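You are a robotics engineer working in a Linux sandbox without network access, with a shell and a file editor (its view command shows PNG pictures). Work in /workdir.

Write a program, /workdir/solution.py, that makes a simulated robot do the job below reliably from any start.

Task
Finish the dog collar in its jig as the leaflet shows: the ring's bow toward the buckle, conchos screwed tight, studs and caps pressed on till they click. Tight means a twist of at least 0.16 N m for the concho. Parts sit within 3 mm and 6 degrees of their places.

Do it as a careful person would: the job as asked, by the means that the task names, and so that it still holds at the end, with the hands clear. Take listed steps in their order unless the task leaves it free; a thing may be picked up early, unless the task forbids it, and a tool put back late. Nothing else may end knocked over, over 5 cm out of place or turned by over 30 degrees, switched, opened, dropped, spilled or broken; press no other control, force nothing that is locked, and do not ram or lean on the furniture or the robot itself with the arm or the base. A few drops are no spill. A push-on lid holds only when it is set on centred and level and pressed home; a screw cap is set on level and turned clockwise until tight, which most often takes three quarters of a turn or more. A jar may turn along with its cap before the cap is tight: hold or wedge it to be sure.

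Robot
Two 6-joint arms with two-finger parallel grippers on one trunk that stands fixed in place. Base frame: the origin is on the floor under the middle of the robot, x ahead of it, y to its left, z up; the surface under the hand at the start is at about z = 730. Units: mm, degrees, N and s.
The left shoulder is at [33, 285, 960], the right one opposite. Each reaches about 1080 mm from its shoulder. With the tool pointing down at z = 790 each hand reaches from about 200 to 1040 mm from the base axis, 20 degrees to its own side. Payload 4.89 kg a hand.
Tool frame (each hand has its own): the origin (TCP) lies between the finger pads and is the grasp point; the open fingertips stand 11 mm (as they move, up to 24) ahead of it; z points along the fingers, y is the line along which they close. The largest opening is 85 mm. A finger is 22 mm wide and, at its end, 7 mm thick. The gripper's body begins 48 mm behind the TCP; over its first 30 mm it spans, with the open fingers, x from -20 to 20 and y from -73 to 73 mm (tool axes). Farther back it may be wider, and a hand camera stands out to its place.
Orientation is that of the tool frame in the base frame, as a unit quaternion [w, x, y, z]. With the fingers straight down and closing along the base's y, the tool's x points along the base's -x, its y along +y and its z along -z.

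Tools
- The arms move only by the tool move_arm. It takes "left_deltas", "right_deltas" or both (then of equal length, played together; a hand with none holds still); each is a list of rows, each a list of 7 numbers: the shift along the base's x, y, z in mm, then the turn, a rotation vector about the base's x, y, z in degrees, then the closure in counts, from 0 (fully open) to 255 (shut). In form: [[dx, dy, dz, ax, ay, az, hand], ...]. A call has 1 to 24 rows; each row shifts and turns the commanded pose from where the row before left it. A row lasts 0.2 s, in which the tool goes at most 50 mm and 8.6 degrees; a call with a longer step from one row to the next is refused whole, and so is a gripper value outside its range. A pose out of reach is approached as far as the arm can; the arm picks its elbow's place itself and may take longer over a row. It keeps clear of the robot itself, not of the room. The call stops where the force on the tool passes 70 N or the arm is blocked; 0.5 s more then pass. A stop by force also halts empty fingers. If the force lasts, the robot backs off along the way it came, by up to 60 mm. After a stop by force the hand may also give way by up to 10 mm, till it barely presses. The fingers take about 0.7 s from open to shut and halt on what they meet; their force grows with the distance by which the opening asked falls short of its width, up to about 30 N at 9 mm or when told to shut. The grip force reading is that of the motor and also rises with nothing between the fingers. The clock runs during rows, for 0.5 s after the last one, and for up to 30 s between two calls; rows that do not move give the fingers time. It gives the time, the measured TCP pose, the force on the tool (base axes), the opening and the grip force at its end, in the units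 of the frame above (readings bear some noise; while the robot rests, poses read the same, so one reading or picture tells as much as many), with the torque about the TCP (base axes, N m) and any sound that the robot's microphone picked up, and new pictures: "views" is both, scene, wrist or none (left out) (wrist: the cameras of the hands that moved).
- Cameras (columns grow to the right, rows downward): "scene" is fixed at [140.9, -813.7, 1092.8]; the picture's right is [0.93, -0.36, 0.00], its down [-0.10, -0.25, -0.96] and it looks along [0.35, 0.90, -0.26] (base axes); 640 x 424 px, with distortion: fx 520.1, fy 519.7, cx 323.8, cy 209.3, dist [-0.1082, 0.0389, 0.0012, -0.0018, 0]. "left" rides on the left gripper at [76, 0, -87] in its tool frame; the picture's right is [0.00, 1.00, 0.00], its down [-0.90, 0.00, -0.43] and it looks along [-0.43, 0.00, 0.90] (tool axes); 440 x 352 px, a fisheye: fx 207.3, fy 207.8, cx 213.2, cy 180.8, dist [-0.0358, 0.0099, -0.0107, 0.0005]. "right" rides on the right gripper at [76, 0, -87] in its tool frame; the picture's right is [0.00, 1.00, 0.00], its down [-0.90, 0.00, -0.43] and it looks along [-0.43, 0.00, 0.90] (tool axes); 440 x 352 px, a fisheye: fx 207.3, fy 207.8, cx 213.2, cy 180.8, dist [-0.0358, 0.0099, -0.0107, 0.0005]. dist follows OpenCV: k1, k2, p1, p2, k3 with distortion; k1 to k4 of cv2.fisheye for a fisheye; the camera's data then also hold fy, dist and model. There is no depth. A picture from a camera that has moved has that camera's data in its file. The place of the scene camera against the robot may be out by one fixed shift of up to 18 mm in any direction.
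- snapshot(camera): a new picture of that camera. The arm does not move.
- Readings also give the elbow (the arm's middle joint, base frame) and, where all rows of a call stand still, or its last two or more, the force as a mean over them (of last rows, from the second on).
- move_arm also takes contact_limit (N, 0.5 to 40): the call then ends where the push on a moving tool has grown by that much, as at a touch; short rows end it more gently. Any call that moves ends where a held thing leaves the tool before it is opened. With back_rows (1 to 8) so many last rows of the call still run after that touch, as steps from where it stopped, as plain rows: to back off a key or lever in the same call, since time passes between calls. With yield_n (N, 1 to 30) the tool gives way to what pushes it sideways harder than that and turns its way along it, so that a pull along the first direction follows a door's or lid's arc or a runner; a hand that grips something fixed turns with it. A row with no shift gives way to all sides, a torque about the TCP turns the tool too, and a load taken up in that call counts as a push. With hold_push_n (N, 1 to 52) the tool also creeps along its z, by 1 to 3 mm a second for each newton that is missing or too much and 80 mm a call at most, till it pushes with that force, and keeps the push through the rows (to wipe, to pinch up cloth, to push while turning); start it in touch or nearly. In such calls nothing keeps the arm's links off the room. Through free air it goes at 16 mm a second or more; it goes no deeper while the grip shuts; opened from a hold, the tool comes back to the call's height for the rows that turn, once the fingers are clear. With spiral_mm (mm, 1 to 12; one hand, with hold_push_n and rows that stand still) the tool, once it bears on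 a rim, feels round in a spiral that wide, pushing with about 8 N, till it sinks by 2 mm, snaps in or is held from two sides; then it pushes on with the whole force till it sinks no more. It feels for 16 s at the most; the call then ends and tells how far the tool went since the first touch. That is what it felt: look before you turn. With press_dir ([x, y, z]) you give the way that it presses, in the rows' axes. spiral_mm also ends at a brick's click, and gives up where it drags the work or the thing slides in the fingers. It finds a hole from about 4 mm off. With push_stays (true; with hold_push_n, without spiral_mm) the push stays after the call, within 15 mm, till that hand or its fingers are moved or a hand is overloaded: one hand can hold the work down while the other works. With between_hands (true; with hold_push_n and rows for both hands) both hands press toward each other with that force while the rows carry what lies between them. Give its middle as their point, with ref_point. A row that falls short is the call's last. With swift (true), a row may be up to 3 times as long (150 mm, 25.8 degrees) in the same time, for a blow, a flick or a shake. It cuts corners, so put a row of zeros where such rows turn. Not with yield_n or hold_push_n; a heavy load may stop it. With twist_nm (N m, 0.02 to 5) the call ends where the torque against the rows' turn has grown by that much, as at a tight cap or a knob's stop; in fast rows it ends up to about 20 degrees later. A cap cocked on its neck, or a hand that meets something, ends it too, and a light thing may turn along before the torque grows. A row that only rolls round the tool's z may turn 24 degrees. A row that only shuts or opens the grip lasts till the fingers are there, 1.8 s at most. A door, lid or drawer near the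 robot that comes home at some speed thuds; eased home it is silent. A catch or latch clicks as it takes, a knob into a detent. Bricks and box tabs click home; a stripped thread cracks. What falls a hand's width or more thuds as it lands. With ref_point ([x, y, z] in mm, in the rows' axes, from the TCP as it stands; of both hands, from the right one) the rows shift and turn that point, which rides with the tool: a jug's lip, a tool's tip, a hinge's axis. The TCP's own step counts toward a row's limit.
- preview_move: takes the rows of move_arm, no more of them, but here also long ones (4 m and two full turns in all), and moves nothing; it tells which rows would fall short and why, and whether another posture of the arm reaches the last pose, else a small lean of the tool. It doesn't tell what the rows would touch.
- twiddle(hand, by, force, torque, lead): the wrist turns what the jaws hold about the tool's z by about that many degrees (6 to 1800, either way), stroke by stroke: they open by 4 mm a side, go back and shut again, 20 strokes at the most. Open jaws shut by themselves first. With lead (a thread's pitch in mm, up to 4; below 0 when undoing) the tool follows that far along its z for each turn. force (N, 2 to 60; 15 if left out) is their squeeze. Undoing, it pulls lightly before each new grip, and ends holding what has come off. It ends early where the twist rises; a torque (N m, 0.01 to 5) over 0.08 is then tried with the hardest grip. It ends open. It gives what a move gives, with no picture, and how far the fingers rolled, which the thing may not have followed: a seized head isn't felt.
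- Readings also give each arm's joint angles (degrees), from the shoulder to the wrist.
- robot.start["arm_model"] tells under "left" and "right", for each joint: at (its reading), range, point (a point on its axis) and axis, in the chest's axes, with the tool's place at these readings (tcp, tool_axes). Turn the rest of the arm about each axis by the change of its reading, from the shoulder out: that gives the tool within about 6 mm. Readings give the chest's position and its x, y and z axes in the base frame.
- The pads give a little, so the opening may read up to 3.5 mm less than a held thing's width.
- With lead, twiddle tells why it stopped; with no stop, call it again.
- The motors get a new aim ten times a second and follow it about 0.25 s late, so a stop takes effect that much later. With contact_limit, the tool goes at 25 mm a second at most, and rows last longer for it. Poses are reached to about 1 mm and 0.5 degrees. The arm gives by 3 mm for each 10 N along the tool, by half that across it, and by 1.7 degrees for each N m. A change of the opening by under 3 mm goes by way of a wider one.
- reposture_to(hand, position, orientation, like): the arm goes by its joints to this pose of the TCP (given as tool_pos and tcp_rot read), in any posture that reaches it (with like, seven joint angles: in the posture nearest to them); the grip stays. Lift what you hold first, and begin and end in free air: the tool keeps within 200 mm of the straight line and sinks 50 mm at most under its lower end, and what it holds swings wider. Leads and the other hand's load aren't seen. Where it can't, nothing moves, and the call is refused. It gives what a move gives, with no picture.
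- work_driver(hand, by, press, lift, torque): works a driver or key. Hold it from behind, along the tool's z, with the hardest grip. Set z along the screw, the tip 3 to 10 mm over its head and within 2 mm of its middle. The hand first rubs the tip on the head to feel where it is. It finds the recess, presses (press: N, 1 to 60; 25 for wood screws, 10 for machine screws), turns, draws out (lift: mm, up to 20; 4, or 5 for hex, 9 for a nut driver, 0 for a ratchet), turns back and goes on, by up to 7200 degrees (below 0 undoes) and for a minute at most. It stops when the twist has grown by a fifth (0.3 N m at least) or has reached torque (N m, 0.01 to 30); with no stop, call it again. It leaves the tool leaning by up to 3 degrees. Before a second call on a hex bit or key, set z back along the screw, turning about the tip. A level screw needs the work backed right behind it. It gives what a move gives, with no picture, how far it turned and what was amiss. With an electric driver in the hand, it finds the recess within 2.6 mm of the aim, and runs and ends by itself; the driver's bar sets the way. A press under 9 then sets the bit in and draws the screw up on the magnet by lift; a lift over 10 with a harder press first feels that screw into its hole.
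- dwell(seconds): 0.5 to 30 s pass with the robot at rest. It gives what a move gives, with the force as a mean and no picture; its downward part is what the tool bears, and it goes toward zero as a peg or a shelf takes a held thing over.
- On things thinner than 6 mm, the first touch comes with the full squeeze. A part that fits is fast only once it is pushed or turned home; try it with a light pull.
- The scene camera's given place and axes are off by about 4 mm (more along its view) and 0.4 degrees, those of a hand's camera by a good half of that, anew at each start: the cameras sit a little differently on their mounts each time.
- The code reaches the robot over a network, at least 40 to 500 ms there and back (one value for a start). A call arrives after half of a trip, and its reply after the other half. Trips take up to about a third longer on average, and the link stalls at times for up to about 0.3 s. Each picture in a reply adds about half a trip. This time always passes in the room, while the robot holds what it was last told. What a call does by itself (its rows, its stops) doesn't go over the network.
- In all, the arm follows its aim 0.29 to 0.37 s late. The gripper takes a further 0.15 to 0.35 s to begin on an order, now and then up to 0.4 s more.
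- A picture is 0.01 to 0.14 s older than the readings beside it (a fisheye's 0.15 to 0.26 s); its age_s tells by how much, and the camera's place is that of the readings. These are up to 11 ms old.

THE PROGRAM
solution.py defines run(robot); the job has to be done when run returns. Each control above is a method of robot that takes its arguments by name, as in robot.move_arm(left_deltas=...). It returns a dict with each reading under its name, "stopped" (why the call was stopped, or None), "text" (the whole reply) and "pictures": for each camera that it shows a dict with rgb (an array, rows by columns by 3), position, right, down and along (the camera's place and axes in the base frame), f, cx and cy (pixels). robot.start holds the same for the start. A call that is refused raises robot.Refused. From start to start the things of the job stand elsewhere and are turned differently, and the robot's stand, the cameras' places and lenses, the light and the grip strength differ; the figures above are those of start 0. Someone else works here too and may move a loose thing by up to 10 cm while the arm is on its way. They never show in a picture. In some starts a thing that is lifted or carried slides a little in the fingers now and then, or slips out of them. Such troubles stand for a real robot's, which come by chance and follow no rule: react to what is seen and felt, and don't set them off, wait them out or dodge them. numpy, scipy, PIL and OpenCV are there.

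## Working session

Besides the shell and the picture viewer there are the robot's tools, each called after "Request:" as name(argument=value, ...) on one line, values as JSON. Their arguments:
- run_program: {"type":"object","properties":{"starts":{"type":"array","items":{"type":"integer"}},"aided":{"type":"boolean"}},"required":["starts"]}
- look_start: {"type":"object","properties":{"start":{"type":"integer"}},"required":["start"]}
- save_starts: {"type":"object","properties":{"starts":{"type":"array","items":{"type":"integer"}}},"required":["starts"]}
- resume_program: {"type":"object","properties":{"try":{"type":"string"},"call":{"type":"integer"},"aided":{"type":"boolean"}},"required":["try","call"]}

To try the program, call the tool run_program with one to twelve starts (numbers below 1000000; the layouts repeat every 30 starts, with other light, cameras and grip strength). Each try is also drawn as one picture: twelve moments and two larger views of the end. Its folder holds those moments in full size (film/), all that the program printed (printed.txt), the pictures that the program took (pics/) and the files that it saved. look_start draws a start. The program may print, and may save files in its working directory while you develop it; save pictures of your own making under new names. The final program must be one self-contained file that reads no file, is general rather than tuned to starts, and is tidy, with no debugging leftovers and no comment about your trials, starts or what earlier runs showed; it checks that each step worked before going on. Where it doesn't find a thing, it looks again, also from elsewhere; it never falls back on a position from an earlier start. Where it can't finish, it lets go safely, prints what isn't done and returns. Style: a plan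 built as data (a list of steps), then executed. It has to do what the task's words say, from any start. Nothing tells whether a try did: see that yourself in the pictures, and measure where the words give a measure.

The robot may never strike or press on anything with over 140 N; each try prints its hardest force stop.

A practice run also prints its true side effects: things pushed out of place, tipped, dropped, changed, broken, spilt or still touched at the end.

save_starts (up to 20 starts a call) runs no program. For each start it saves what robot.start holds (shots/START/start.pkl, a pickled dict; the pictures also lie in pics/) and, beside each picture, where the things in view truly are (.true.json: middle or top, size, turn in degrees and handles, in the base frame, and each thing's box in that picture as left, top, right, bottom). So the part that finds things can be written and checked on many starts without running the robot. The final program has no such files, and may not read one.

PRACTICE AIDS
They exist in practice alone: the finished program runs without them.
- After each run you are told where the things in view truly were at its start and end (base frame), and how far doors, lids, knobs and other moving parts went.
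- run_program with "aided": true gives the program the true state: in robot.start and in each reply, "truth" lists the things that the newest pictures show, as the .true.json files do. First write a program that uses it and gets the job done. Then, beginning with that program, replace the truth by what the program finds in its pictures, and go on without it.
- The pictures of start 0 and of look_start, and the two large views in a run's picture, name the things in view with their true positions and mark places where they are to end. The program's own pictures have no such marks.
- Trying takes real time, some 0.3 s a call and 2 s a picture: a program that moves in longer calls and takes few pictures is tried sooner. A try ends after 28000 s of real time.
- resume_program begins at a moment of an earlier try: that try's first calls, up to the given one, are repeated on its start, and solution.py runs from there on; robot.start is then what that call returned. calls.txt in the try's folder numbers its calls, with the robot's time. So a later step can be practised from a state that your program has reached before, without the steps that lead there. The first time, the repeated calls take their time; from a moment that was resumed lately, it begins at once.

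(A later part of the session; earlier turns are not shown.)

View /workdir/pics/scenes.png

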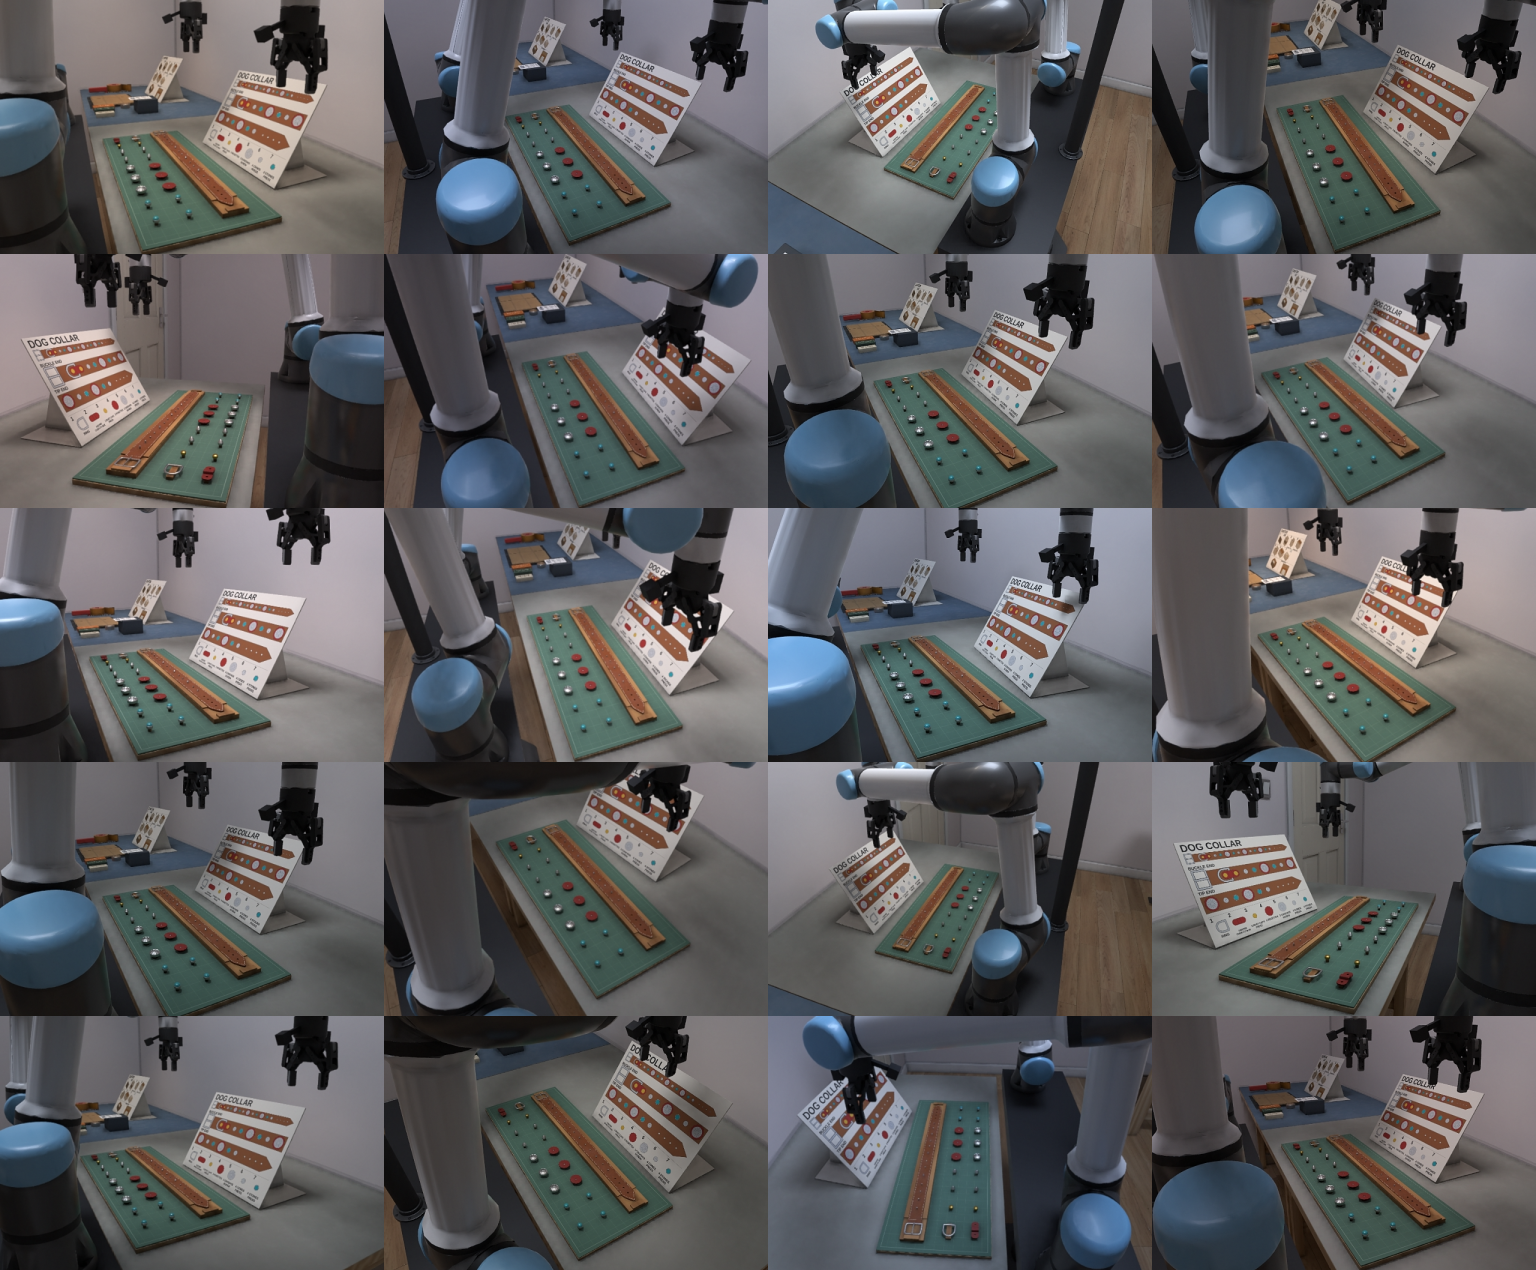

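```bash
mkdir -p /workdir/dev; cd /workdir; cat > dev/base.py <<'EOF'
import numpy as np, cv2, pickle
from scipy.spatial.transform import Rotation as Rot

def quat_R(q):
    return Rot.from_quat([q[1], q[2], q[3], q[0]]).as_matrix()
DOWN = np.array([[-1., 0, 0], [0, 1, 0], [0, 0, -1]])
def Rz(a): return Rot.from_euler('z', a, degrees=True).as_matrix()
def Ry(a): return Rot.from_euler('y', a, degrees=True).as_matrix()
def Rx(a): return Rot.from_euler('x', a, degrees=True).as_matrix()

class Hand:
    def __init__(s, robot, name):
        s.r = robot; s.n = name; s.last = robot.start; s.grip = 0
    @property
    def pos(s): return np.array(s.last[s.n + '_tool_pos'], float)
    @property
    def R(s): return quat_R(s.last[s.n + '_tcp_rot'])
    def rows(s, rows, **kw):
        s.last = s.r.move_arm(**{s.n + '_deltas': [[float(x) for x in r] for r in rows]}, **kw)
        return s.last
    def go(s, p, R=None, grip=None, step=45, hold=1, **kw):
        if grip is not None: s.grip = grip
        d = np.array(p, float) - s.pos
        rv = np.zeros(3) if R is None else Rot.from_matrix(R @ s.R.T).as_rotvec(degrees=True)
        n = int(max(1, np.ceil(np.linalg.norm(d) / step), np.ceil(np.linalg.norm(rv) / 8.2)))
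        rows = [[*(d / n), *(rv / n), s.grip]] * n + [[0] * 6 + [s.grip]] * hold
        while len(rows) > 24:
            s.rows(rows[:20]); rows = rows[20:]
        return s.rows(rows, **kw)
    def show(s, tag=''):
        L = s.last; n = s.n
        print(tag, 't', L['time_s'], 'pos', L[n + '_tool_pos'], 'rot', np.round(Rot.from_matrix(s.R @ DOWN.T).as_rotvec(degrees=True), 2), 'F', L[n + '_ft_force'], 'T', L[n + '_torque'], 'w', L[n + '_gripper_width'], 'g', L[n + '_grasp_force'], 'stop', L['stopped'])
EOF
cat dev/base.py > solution.py; cat >> solution.py <<'EOF'

def run(robot):
    L = Hand(robot, 'left'); R = Hand(robot, 'right')
    shots = []
    def look(h, p, Rm, tag):
        h.go(p, Rm, hold=2, views='wrist'); h.show(tag)
        shots.append((tag, h.last))
    R.go([450, -450, 1015]); R.show()
    print(R.last['text'])
    # leaflet
    look(L, [520, 80, 1000], Ry(-25) @ DOWN, 'leaf0')
    look(L, [520, 0, 980], Ry(-45) @ DOWN, 'leaf1')
    look(L, [540, 70, 900], Ry(-45) @ DOWN, 'leaf2')
    look(L, [540, -70, 900], Ry(-45) @ DOWN, 'leaf3')
    look(L, [450, 0, 950], DOWN, 'over')
    look(L, [450, 200, 900], DOWN, 'over2')
    for y in (260, 190, 120, 50, -20, -90, -160):
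        look(L, [450, y, 800], DOWN, 'jig%d' % y)
    for y in (-200, -100, 100, 200, 280):
        look(L, [350, y, 800], DOWN, 'parts%d' % y)
    print(L.last['text'])
    print(L.last['joint angles'] if 'joint angles' in L.last else '')
    pickle.dump(shots, open('shots.pkl', 'wb'))
EOF
```

```text
(no output)
```

Request:
run_program(starts=[0], aided=true)

```text
start 0: the program ran to its end; ended at 33 s after 19 calls; force stops 0; side effects: none; picture: runs/004_start0/film.png
truly, at the start (base frame, mm): dee ring middle [340.0, 281.0, 755.0], turned -90.0 degrees; ring keeper middle [270.0, 276.0, 757.0], turned -90.0 degrees; leather rosette middle [340.0, -4.0, 754.0], turned -90.0 degrees; leather rosette middle [340.0, -74.0, 754.0], turned -90.0 degrees; leather rosette middle [340.0, -144.0, 754.0], turned -90.0 degrees; rivet cap middle [340.0, 206.0, 757.0], turned -90.0 degrees; rivet cap middle [270.0, 206.0, 757.0], turned -90.0 degrees; cone stud middle [340.0, 136.0, 759.0], turned -90.0 degrees; cone stud middle [270.0, 136.0, 759.0], turned -90.0 degrees; cone stud middle [340.0, 66.0, 759.0], turned -90.0 degrees; cone stud middle [270.0, 66.0, 759.0], turned -90.0 degrees; concho middle [270.0, -4.0, 758.0], turned -90.0 degrees; concho middle [270.0, -74.0, 758.0], turned -90.0 degrees; concho middle [270.0, -144.0, 758.0], turned -90.0 degrees; turquoise stud middle [340.0, -214.0, 758.0], turned -90.0 degrees; turquoise stud middle [270.0, -214.0, 758.0], turned -90.0 degrees
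truly, at the end (base frame, mm): dee ring middle [340.0, 281.0, 755.0], turned -90.0 degrees; ring keeper middle [270.0, 276.0, 757.0], turned -90.0 degrees; leather rosette middle [340.0, -4.0, 754.0], turned -90.0 degrees; leather rosette middle [340.0, -74.0, 754.0], turned -90.0 degrees; leather rosette middle [340.0, -144.0, 754.0], turned -90.0 degrees; rivet cap middle [340.0, 206.0, 757.0], turned -90.0 degrees; rivet cap middle [270.0, 206.0, 757.0], turned -90.0 degrees; cone stud middle [340.0, 136.0, 759.0], turned -90.0 degrees; cone stud middle [270.0, 136.0, 759.0], turned -90.0 degrees; cone stud middle [340.0, 66.0, 759.0], turned -90.0 degrees; cone stud middle [270.0, 66.0, 759.0], turned -90.0 degrees; concho middle [270.0, -4.0, 758.0], turned -90.0 degrees; concho middle [270.0, -74.0, 758.0], turned -90.0 degrees; concho middle [270.0, -144.0, 758.0], turned -90.0 degrees; turquoise stud middle [340.0, -214.0, 758.0], turned -90.0 degrees; turquoise stud middle [270.0, -214.0, 758.0], turned -90.0 degrees
448.0, 200.5, 900.9] rot [ 0.11 -0.23 -0.23] F [-0.6, -0.2, 0.1] T [-0.02, -0.02, 0.03] w 85.2 g 0.1 stop None
jig260 t 15.0 pos [451.1, 259.6, 800.0] rot [0.23 0.   0.34] F [-0.4, 0.3, -0.6] T [-0.01, 0.03, -0.01] w 85.2 g 0.0 stop None
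jig190 t 16.5 pos [450.8, 189.9, 797.7] rot [-0.11  0.23 -0.23] F [0.2, 0.4, 0.3] T [-0.02, -0.01, 0.02] w 85.2 g 0.1 stop None
jig120 t 18.1 pos [450.2, 120.1, 800.8] rot [-0.11  0.23  0.34] F [0.2, -0.7, -0.6] T [-0.02, -0.01, -0.01] w 85.2 g 0.0 stop None
jig50 t 19.6 pos [449.8, 51.3, 800.6] rot [ 0.   -0.34 -0.23] F [-0.4, -0.4, -0.4] T [0.02, 0.01, 0.0] w 85.2 g 0.1 stop None
jig-20 t 21.4 pos [451.6, -19.0, 801.0] rot [0.11 0.   0.11] F [-0.3, -0.3, -0.9] T [0.01, -0.01, 0.0] w 85.2 g 0.1 stop None
jig-90 t 22.9 pos [448.0, -92.8, 797.7] rot [ 0.11 -0.11  0.  ] F [0.5, 0.0, -0.4] T [-0.01, 0.01, -0.01] w 85.2 g 0.1 stop None
jig-160 t 24.4 pos [451.4, -159.8, 800.9] rot [-0.23  0.23  0.  ] F [-0.2, -0.3, 0.1] T [0.02, -0.01, 0.0] w 85.2 g 0.2 stop None
parts-200 t 26.1 pos [349.5, -200.4, 801.4] rot [ 0.23 -0.11  0.  ] F [0.1, -0.3, 0.0] T [-0.02, -0.03, -0.03] w 85.2 g 0.0 stop None
parts-100 t 27.9 pos [349.2, -100.4, 798.0] rot [ 0.   -0.11  0.  ] F [0.7, -0.7, -0.5] T [-0.01, 0.01, 0.0] w 85.2 g 0.0 stop None
parts100 t 30.0 pos [353.2, 100.8, 802.4] rot [0.   0.11 0.  ] F [-0.5, -0.1, 0.2] T [-0.01, -0.02, 0.0] w 85.2 g 0.0 stop None
parts200 t 31.7 pos [348.9, 201.2, 798.5] rot [0.11 0.11 0.  ] F [-0.2, -0.2, -0.5] T [0.03, -0.03, 0.02] w 85.2 g 0.0 stop None
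parts280 t 33.2 pos [349.6, 282.2, 800.3] rot [-0.11 -0.11  0.  ] F [-0.1, -0.8, 1.2] T [0.01, 0.0, 0.03] w 85.2 g 0.0 stop None
time_s: 33.2
left_tool_pos: [349.6, 282.2, 800.3]
left_tcp_rot: [0.001, 0.0, 1.0, -0.001]
left_ft_force: [-0.1, -0.8, 1.2]
left_mean force: [-0.02, 0.99, -0.2]
left_torque: [0.01, 0.0, 0.03]
left_gripper_width: 85.2
left_grasp_force: 0.0
left_joint angles: [0.7, 0.0, 0.0, 150.9, 151.0, 89.9, 0.7]
left_elbow: [61.4, 415.2, 1383.6]
right_tool_pos: [449.5, -448.2, 1014.9]
right_tcp_rot: [0.0, 0.0, 1.0, 0.0]
right_ft_force: [0.6, -0.4, 0.4]
right_mean force: [-0.39, -0.24, 0.12]
right_torque: [-0.02, -0.01, -0.05]
right_gripper_width: 85.2
right_grasp_force: 0.0
right_joint angles: [-24.2, -14.7, 0.0, 121.7, 106.9, 90.0, -24.2]
right_elbow: [-34.2, -370.1, 1367.8]
left joints allow a turn about the tool's z of: [170.0, -170.0]
chest position: [-0.1, 0.1, 960.1]
chest axes: [[1.0, 0.0, 0.0], [0.0, 1.0, -0.0001], [0.0, 0.0001, 1.0]]
```

```bash
cd /workdir/runs/004_start0; ls . pics film; cat calls.txt | head -30; head -12 printed.txt; cat pics/005_left.json; python3 -c "
import pickle,cv2,numpy as np
S=pickle.load(open('shots.pkl','rb'))
D={t:r['pictures']['left']['rgb'][:,:,::-1] for t,r in S}
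print(D.keys())
up=lambda i,f=2.0:cv2.resize(i,None,fx=f,fy=f,interpolation=cv2.INTER_CUBIC)
cv2.imwrite('/workdir/pics/a.png',np.vstack([np.hstack([up(D['leaf0'][::-1,::-1]),up(D['leaf1'][::-1,::-1])]),np.hstack([up(D['leaf2'][::-1,::-1]),up(D['leaf3'][::-1,::-1])])]))
cv2.imwrite('/workdir/pics/b.png',np.vstack([np.hstack([up(D['over']),up(D['over2'])]),np.hstack([up(D['jig260']),up(D['jig190'])])]))
"
```

```text
.:
calls.txt
film
film.png
pics
printed.txt
shots.pkl
solution.py

film:
00_0s.png
01_5s.png
02_5s.png
03_11s.png
04_11s.png
05_17s.png
06_17s.png
07_23s.png
08_23s.png
09_30s.png
10_30s.png
11_33s.png

pics:
000_left.json
000_left.png
000_right.json
000_right.png
000_scene.json
000_scene.png
002_left.json
002_left.png
003_left.json
003_left.png
005_left.json
005_left.png
006_left.json
006_left.png
007_left.json
007_left.png
009_left.json
009_left.png
010_left.json
010_left.png
011_left.json
011_left.png
013_left.json
013_left.png
014_left.json
014_left.png
015_left.json
015_left.png
016_left.json
016_left.png
018_left.json
018_left.png
019_left.json
019_left.png
020_left.json
020_left.png
021_left.json
021_left.png
023_left.json
023_left.png
024_left.json
024_left.png
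1 1.7 s move_arm
2 3.5 s move_arm
3 5.3 s move_arm
4 7.0 s move_arm
5 8.9 s move_arm
6 11.2 s move_arm
7 13.3 s move_arm
8 15.0 s move_arm
9 16.5 s move_arm
10 18.1 s move_arm
11 19.6 s move_arm
12 21.4 s move_arm
13 22.9 s move_arm
14 24.4 s move_arm
15 26.1 s move_arm
16 27.9 s move_arm
17 30.0 s move_arm
18 31.7 s move_arm
19 33.2 s move_arm
 t 1.7 pos [449.8, -448.6, 1015.0] rot [ 0.11 -0.11  0.  ] F [0.5, -0.2, -0.8] T [-0.02, 0.0, -0.02] w 85.2 g 0.1 stop None
time_s: 1.7
left_tool_pos: [527.0, 191.1, 1073.2]
left_tcp_rot: [0.0, 0.0, 1.0, 0.0]
left_ft_force: [-0.2, 0.1, 0.6]
left_torque: [0.0, 0.02, 0.02]
left_gripper_width: 85.2
left_grasp_force: 0.1
left_joint angles: [11.2, 2.2, 0.0, 98.0, 100.2, 90.0, 11.2]
left_elbow: [75.1, 412.1, 1384.3]
right_tool_pos: [449.8, -448.6, 1015.0]
right_tcp_rot: [0.001, 0.0, 1.0, 0.001]
{"position": [425.2, 70.6, 907.3], "right": [0.0018, 1.0, 0.0037], "down": [0.3319, -0.0041, 0.9433], "along": [0.9433, -0.0005, -0.3319], "f": 207.3, "cx": 213.2, "cy": 180.8, "fy": 207.8, "dist": [-0.0358, 0.0099, -0.0107, 0.0005], "model": "fisheye", "age_s": 0.188}dict_keys(['leaf0', 'leaf1', 'leaf2', 'leaf3', 'over', 'over2', 'jig260', 'jig190', 'jig120', 'jig50', 'jig-20', 'jig-90', 'jig-160', 'parts-200', 'parts-100', 'parts100', 'parts200', 'parts280'])
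```

View /workdir/pics/a.png

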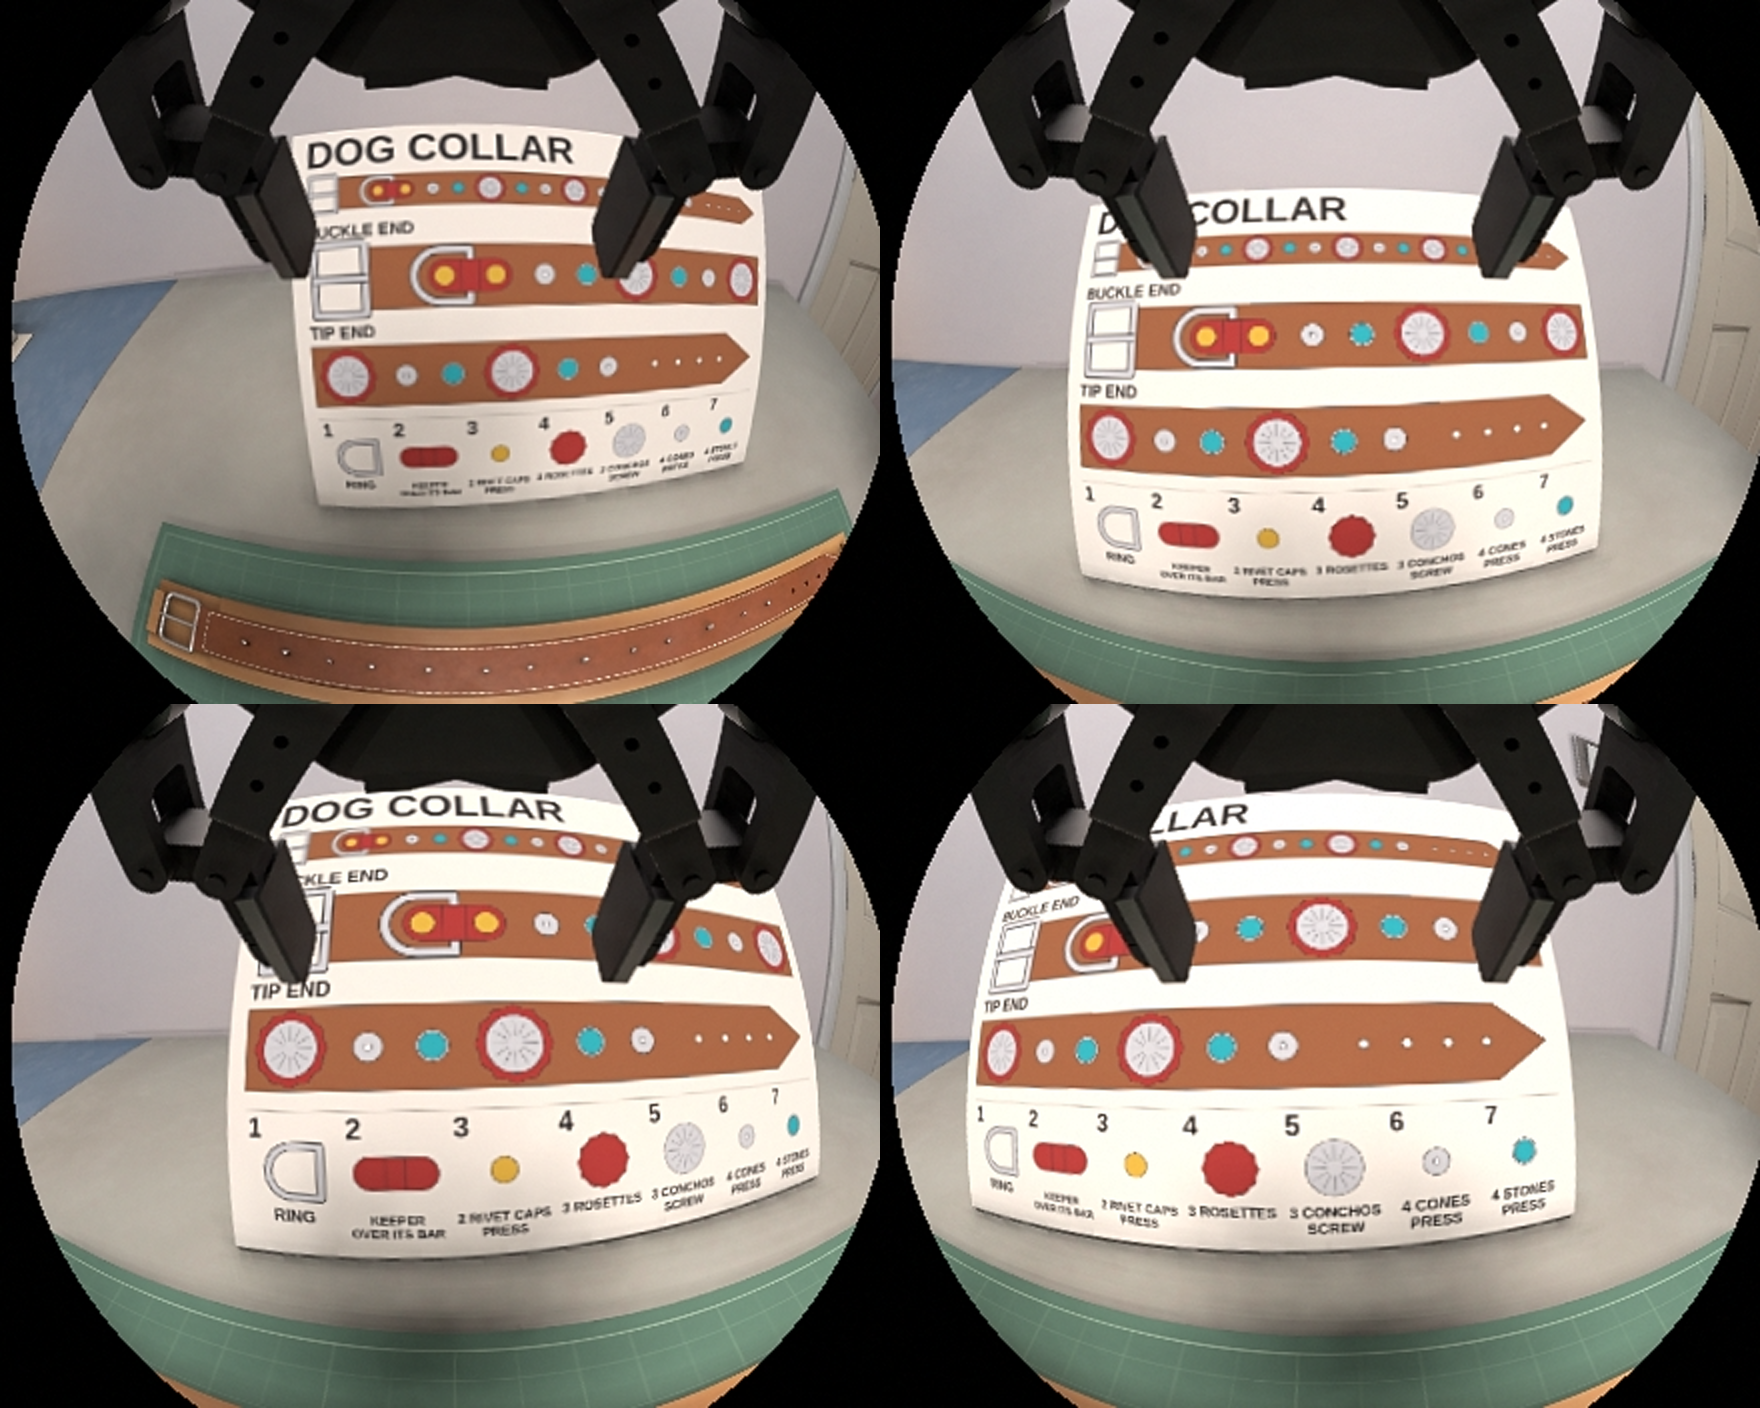

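View /workdir/pics/b.png

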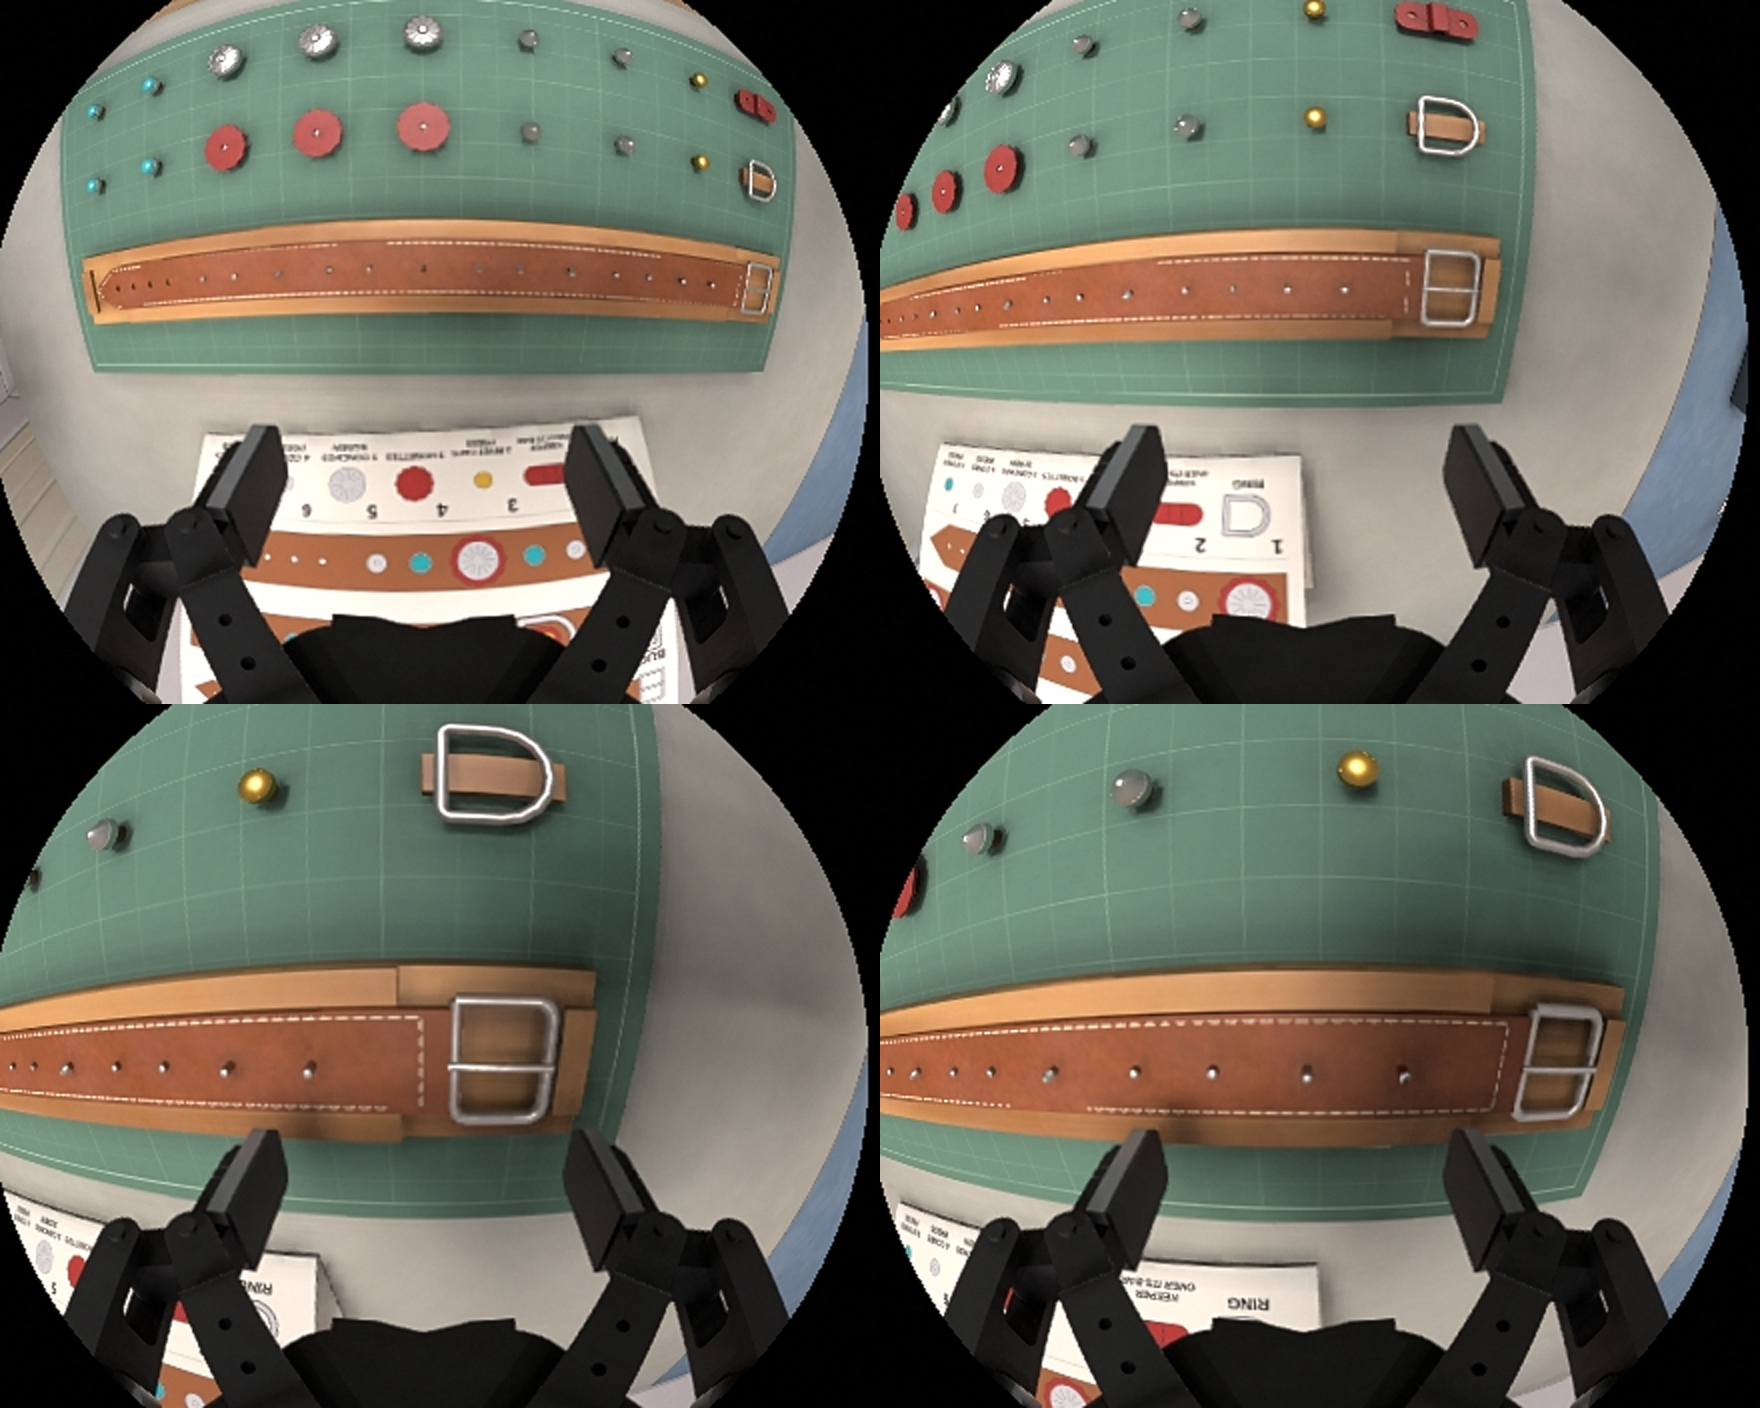

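```bash
cd /workdir/runs/004_start0; python3 -c "
import pickle,cv2,numpy as np
S=pickle.load(open('shots.pkl','rb'))
D={t:r['pictures']['left']['rgb'][:,:,::-1] for t,r in S}
up=lambda i,f=3.0:cv2.resize(i[:230,70:370],None,fx=f,fy=f,interpolation=cv2.INTER_CUBIC)
cv2.imwrite('/workdir/pics/a.png',np.vstack([np.hstack([up(D['parts-200']),up(D['parts-100'])]),np.hstack([up(D['parts100']),up(D['parts280'])])]))
print([ (t['name'],t['centre']) for t in S[6][1]['truth']] if isinstance(S[6][1]['truth'],list) else S[6][1]['truth'])
print(S[6][1].keys())
"
```

```text
[('dee ring', [340.0, 281.0, 755.0]), ('ring keeper', [270.0, 276.0, 757.0]), ('leather rosette', [340.0, -4.0, 754.0]), ('leather rosette', [340.0, -74.0, 754.0]), ('leather rosette', [340.0, -144.0, 754.0]), ('rivet cap', [340.0, 206.0, 757.0]), ('rivet cap', [270.0, 206.0, 757.0]), ('cone stud', [340.0, 136.0, 759.0]), ('cone stud', [270.0, 136.0, 759.0]), ('cone stud', [340.0, 66.0, 759.0]), ('cone stud', [270.0, 66.0, 759.0]), ('concho', [270.0, -4.0, 758.0]), ('concho', [270.0, -74.0, 758.0]), ('concho', [270.0, -144.0, 758.0]), ('turquoise stud', [340.0, -214.0, 758.0]), ('turquoise stud', [270.0, -214.0, 758.0])]
dict_keys(['stopped', 'text', 'time_s', 'left_tool_pos', 'left_tcp_rot', 'left_ft_force', 'left_mean force', 'left_torque', 'left_gripper_width', 'left_grasp_force', 'left_joint angles', 'left_elbow', 'right_tool_pos', 'right_tcp_rot', 'right_ft_force', 'right_mean force', 'right_torque', 'right_gripper_width', 'right_grasp_force', 'right_joint angles', 'right_elbow', "left joints allow a turn about the tool's z of", 'chest position', 'chest axes', 'truth', 'pictures'])
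```

View /workdir/pics/a.png

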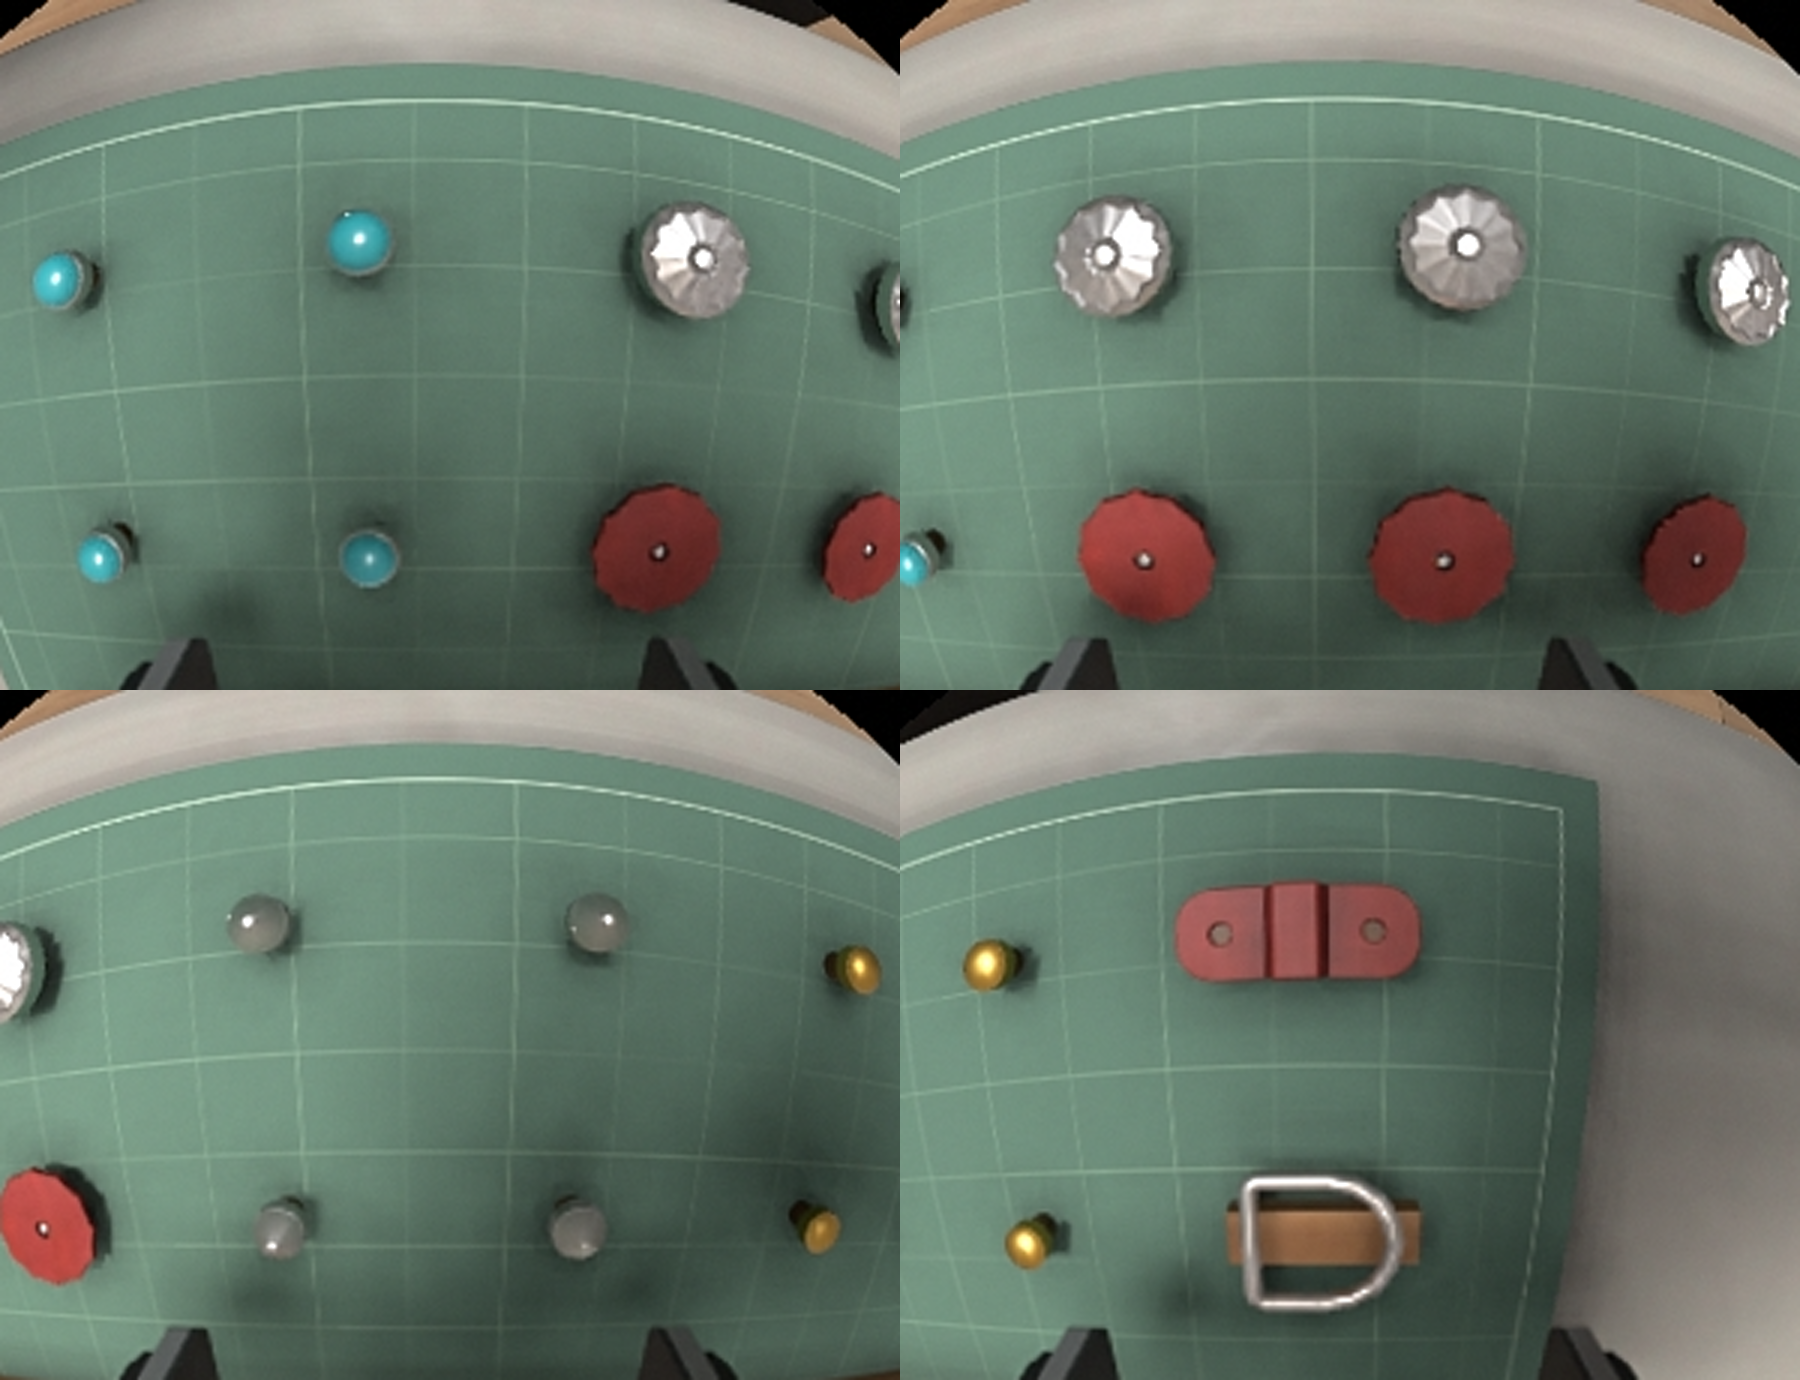

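View /workdir/runs/004_start0/film.png

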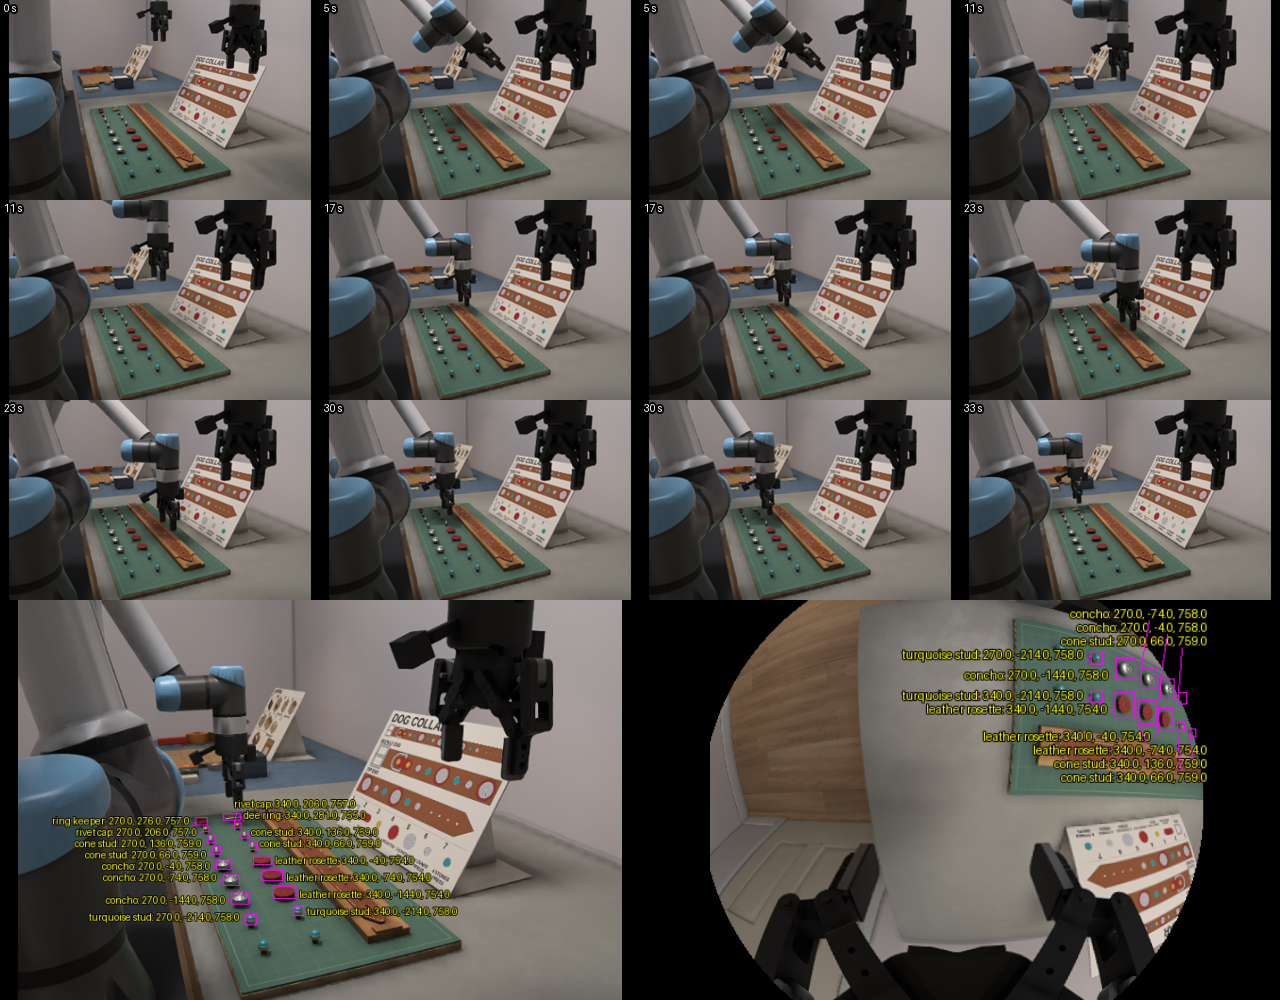

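```bash
cd /workdir; cat >> dev/base.py <<'EOF'

def project(pic, P):
    P = np.asarray(P, float) - pic['position']
    x, y, z = P @ pic['right'], P @ pic['down'], P @ pic['along']
    k = pic['dist']
    if pic['model'] == 'fisheye':
        r = np.hypot(x, y) + 1e-12; th = np.arctan2(r, z); t2 = th * th
        d = th * (1 + t2 * (k[0] + t2 * (k[1] + t2 * (k[2] + t2 * k[3]))))
        u, v = d * x / r, d * y / r
    else:
        a, b = x / z, y / z; r2 = a * a + b * b
        f = 1 + r2 * (k[0] + r2 * (k[1] + r2 * k[4]))
        u = a * f + 2 * k[2] * a * b + k[3] * (r2 + 2 * a * a); v = b * f + k[2] * (r2 + 2 * b * b) + 2 * k[3] * a * b
    return np.stack([pic['cx'] + pic['f'] * u, pic['cy'] + pic['fy'] * v], -1)

def ray(pic, uv):
    uv = np.asarray(uv, float); k = pic['dist']
    u = (uv[..., 0] - pic['cx']) / pic['f']; v = (uv[..., 1] - pic['cy']) / pic['fy']
    d = np.hypot(u, v) + 1e-12; th = d.copy()
    for _ in range(12):
        t2 = th * th
        th = d / (1 + t2 * (k[0] + t2 * (k[1] + t2 * (k[2] + t2 * k[3]))))
    s = np.sin(th) / d
    return (u * s)[..., None] * pic['right'] + (v * s)[..., None] * pic['down'] + np.cos(th)[..., None] * pic['along']

def on_plane(pic, uv, z):
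    d = ray(pic, uv)
    return pic['position'] + d * ((z - pic['position'][2]) / d[..., 2])[..., None]

def plane_view(pic, o, eu, ev, nu, nv, interp=cv2.INTER_CUBIC):
    U, V = np.meshgrid(np.arange(nu), np.arange(nv))
    P = np.asarray(o, float) + U[..., None] * np.asarray(eu, float) + V[..., None] * np.asarray(ev, float)
    m = project(pic, P).astype(np.float32)
    return cv2.remap(pic['rgb'], m[..., 0], m[..., 1], interp)
EOF
cat dev/base.py > solution.py; cat >> solution.py <<'EOF'

def run(robot):
    L = Hand(robot, 'left'); R = Hand(robot, 'right')
    shots = []
    def look(h, p, Rm, tag):
        h.go(p, Rm, hold=2, views='wrist'); h.show(tag)
        shots.append((tag, h.last))
    R.go([450, -450, 1015]); R.show()
    L.go([400, 200, 900], DOWN, hold=2); L.show()
    # small moves
    cmd = np.zeros(3); p0 = L.pos
    for d in [(0,0,0),(0,0,0),(.3,0,0),(.3,0,0),(.3,0,0),(0,.5,0),(0,.5,0),(0,-.5,0),(0,0,-1),(0,0,-1),(0,0,-3),(0,0,-5),(0,0,-10),(0,0,-20),(0,0,20),(2,0,0),(-2,0,0),(5,0,0),(-5,0,0),(20,0,0),(-20,0,0),(0,0,0)]:
        L.rows([[*d,0,0,0,0]]); cmd += d
        print(d, np.round(L.pos - p0 - cmd, 2), L.last['time_s'], L.last['left_tcp_rot'])
    T = Ry(-45) @ DOWN
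    L.go([440, 276, 900], T)
    for y in (276, 206, 136, -4, -74, -214):
        look(L, [400, y, 792], T, 'side%d' % y)
    L.go([480, -100, 830], T)
    for y in (-100, 0, 100, 170, 215):
        look(L, [490, y, 795], T, 'post%d' % y)
    L.go([440, 0, 860], T)
    look(L, [330, -4, 792], T, 'concho')
    look(L, [330, 276, 792], T, 'keeper')
    pickle.dump(shots, open('shots.pkl', 'wb'))
EOF
cat > dev/t1.py <<'EOF'
import sys; sys.path.insert(0,'/workdir/dev')
from base import *
S=dict(pickle.load(open('/workdir/runs/004_start0/shots.pkl','rb')))
ims=[]
for t in ['jig260','jig190','jig120','jig50','jig-20','jig-90','jig-160']:
    p=S[t]['pictures']['left']
    im=plane_view(p,[390,-260,752],[0,1/3,0],[1/3,0,0],1710,240)[:,:,::-1].copy()
    for y in range(-250,310,50):
        cv2.putText(im,str(y),(int((y+260)*3),12),0,.4,(255,255,255)); cv2.line(im,(int((y+260)*3),0),(int((y+260)*3),20),(255,255,255))
    ims.append(im)
cv2.imwrite('/workdir/pics/a.png',np.vstack(ims))
EOF
python3 dev/t1.py
```

```text
(no output)
```

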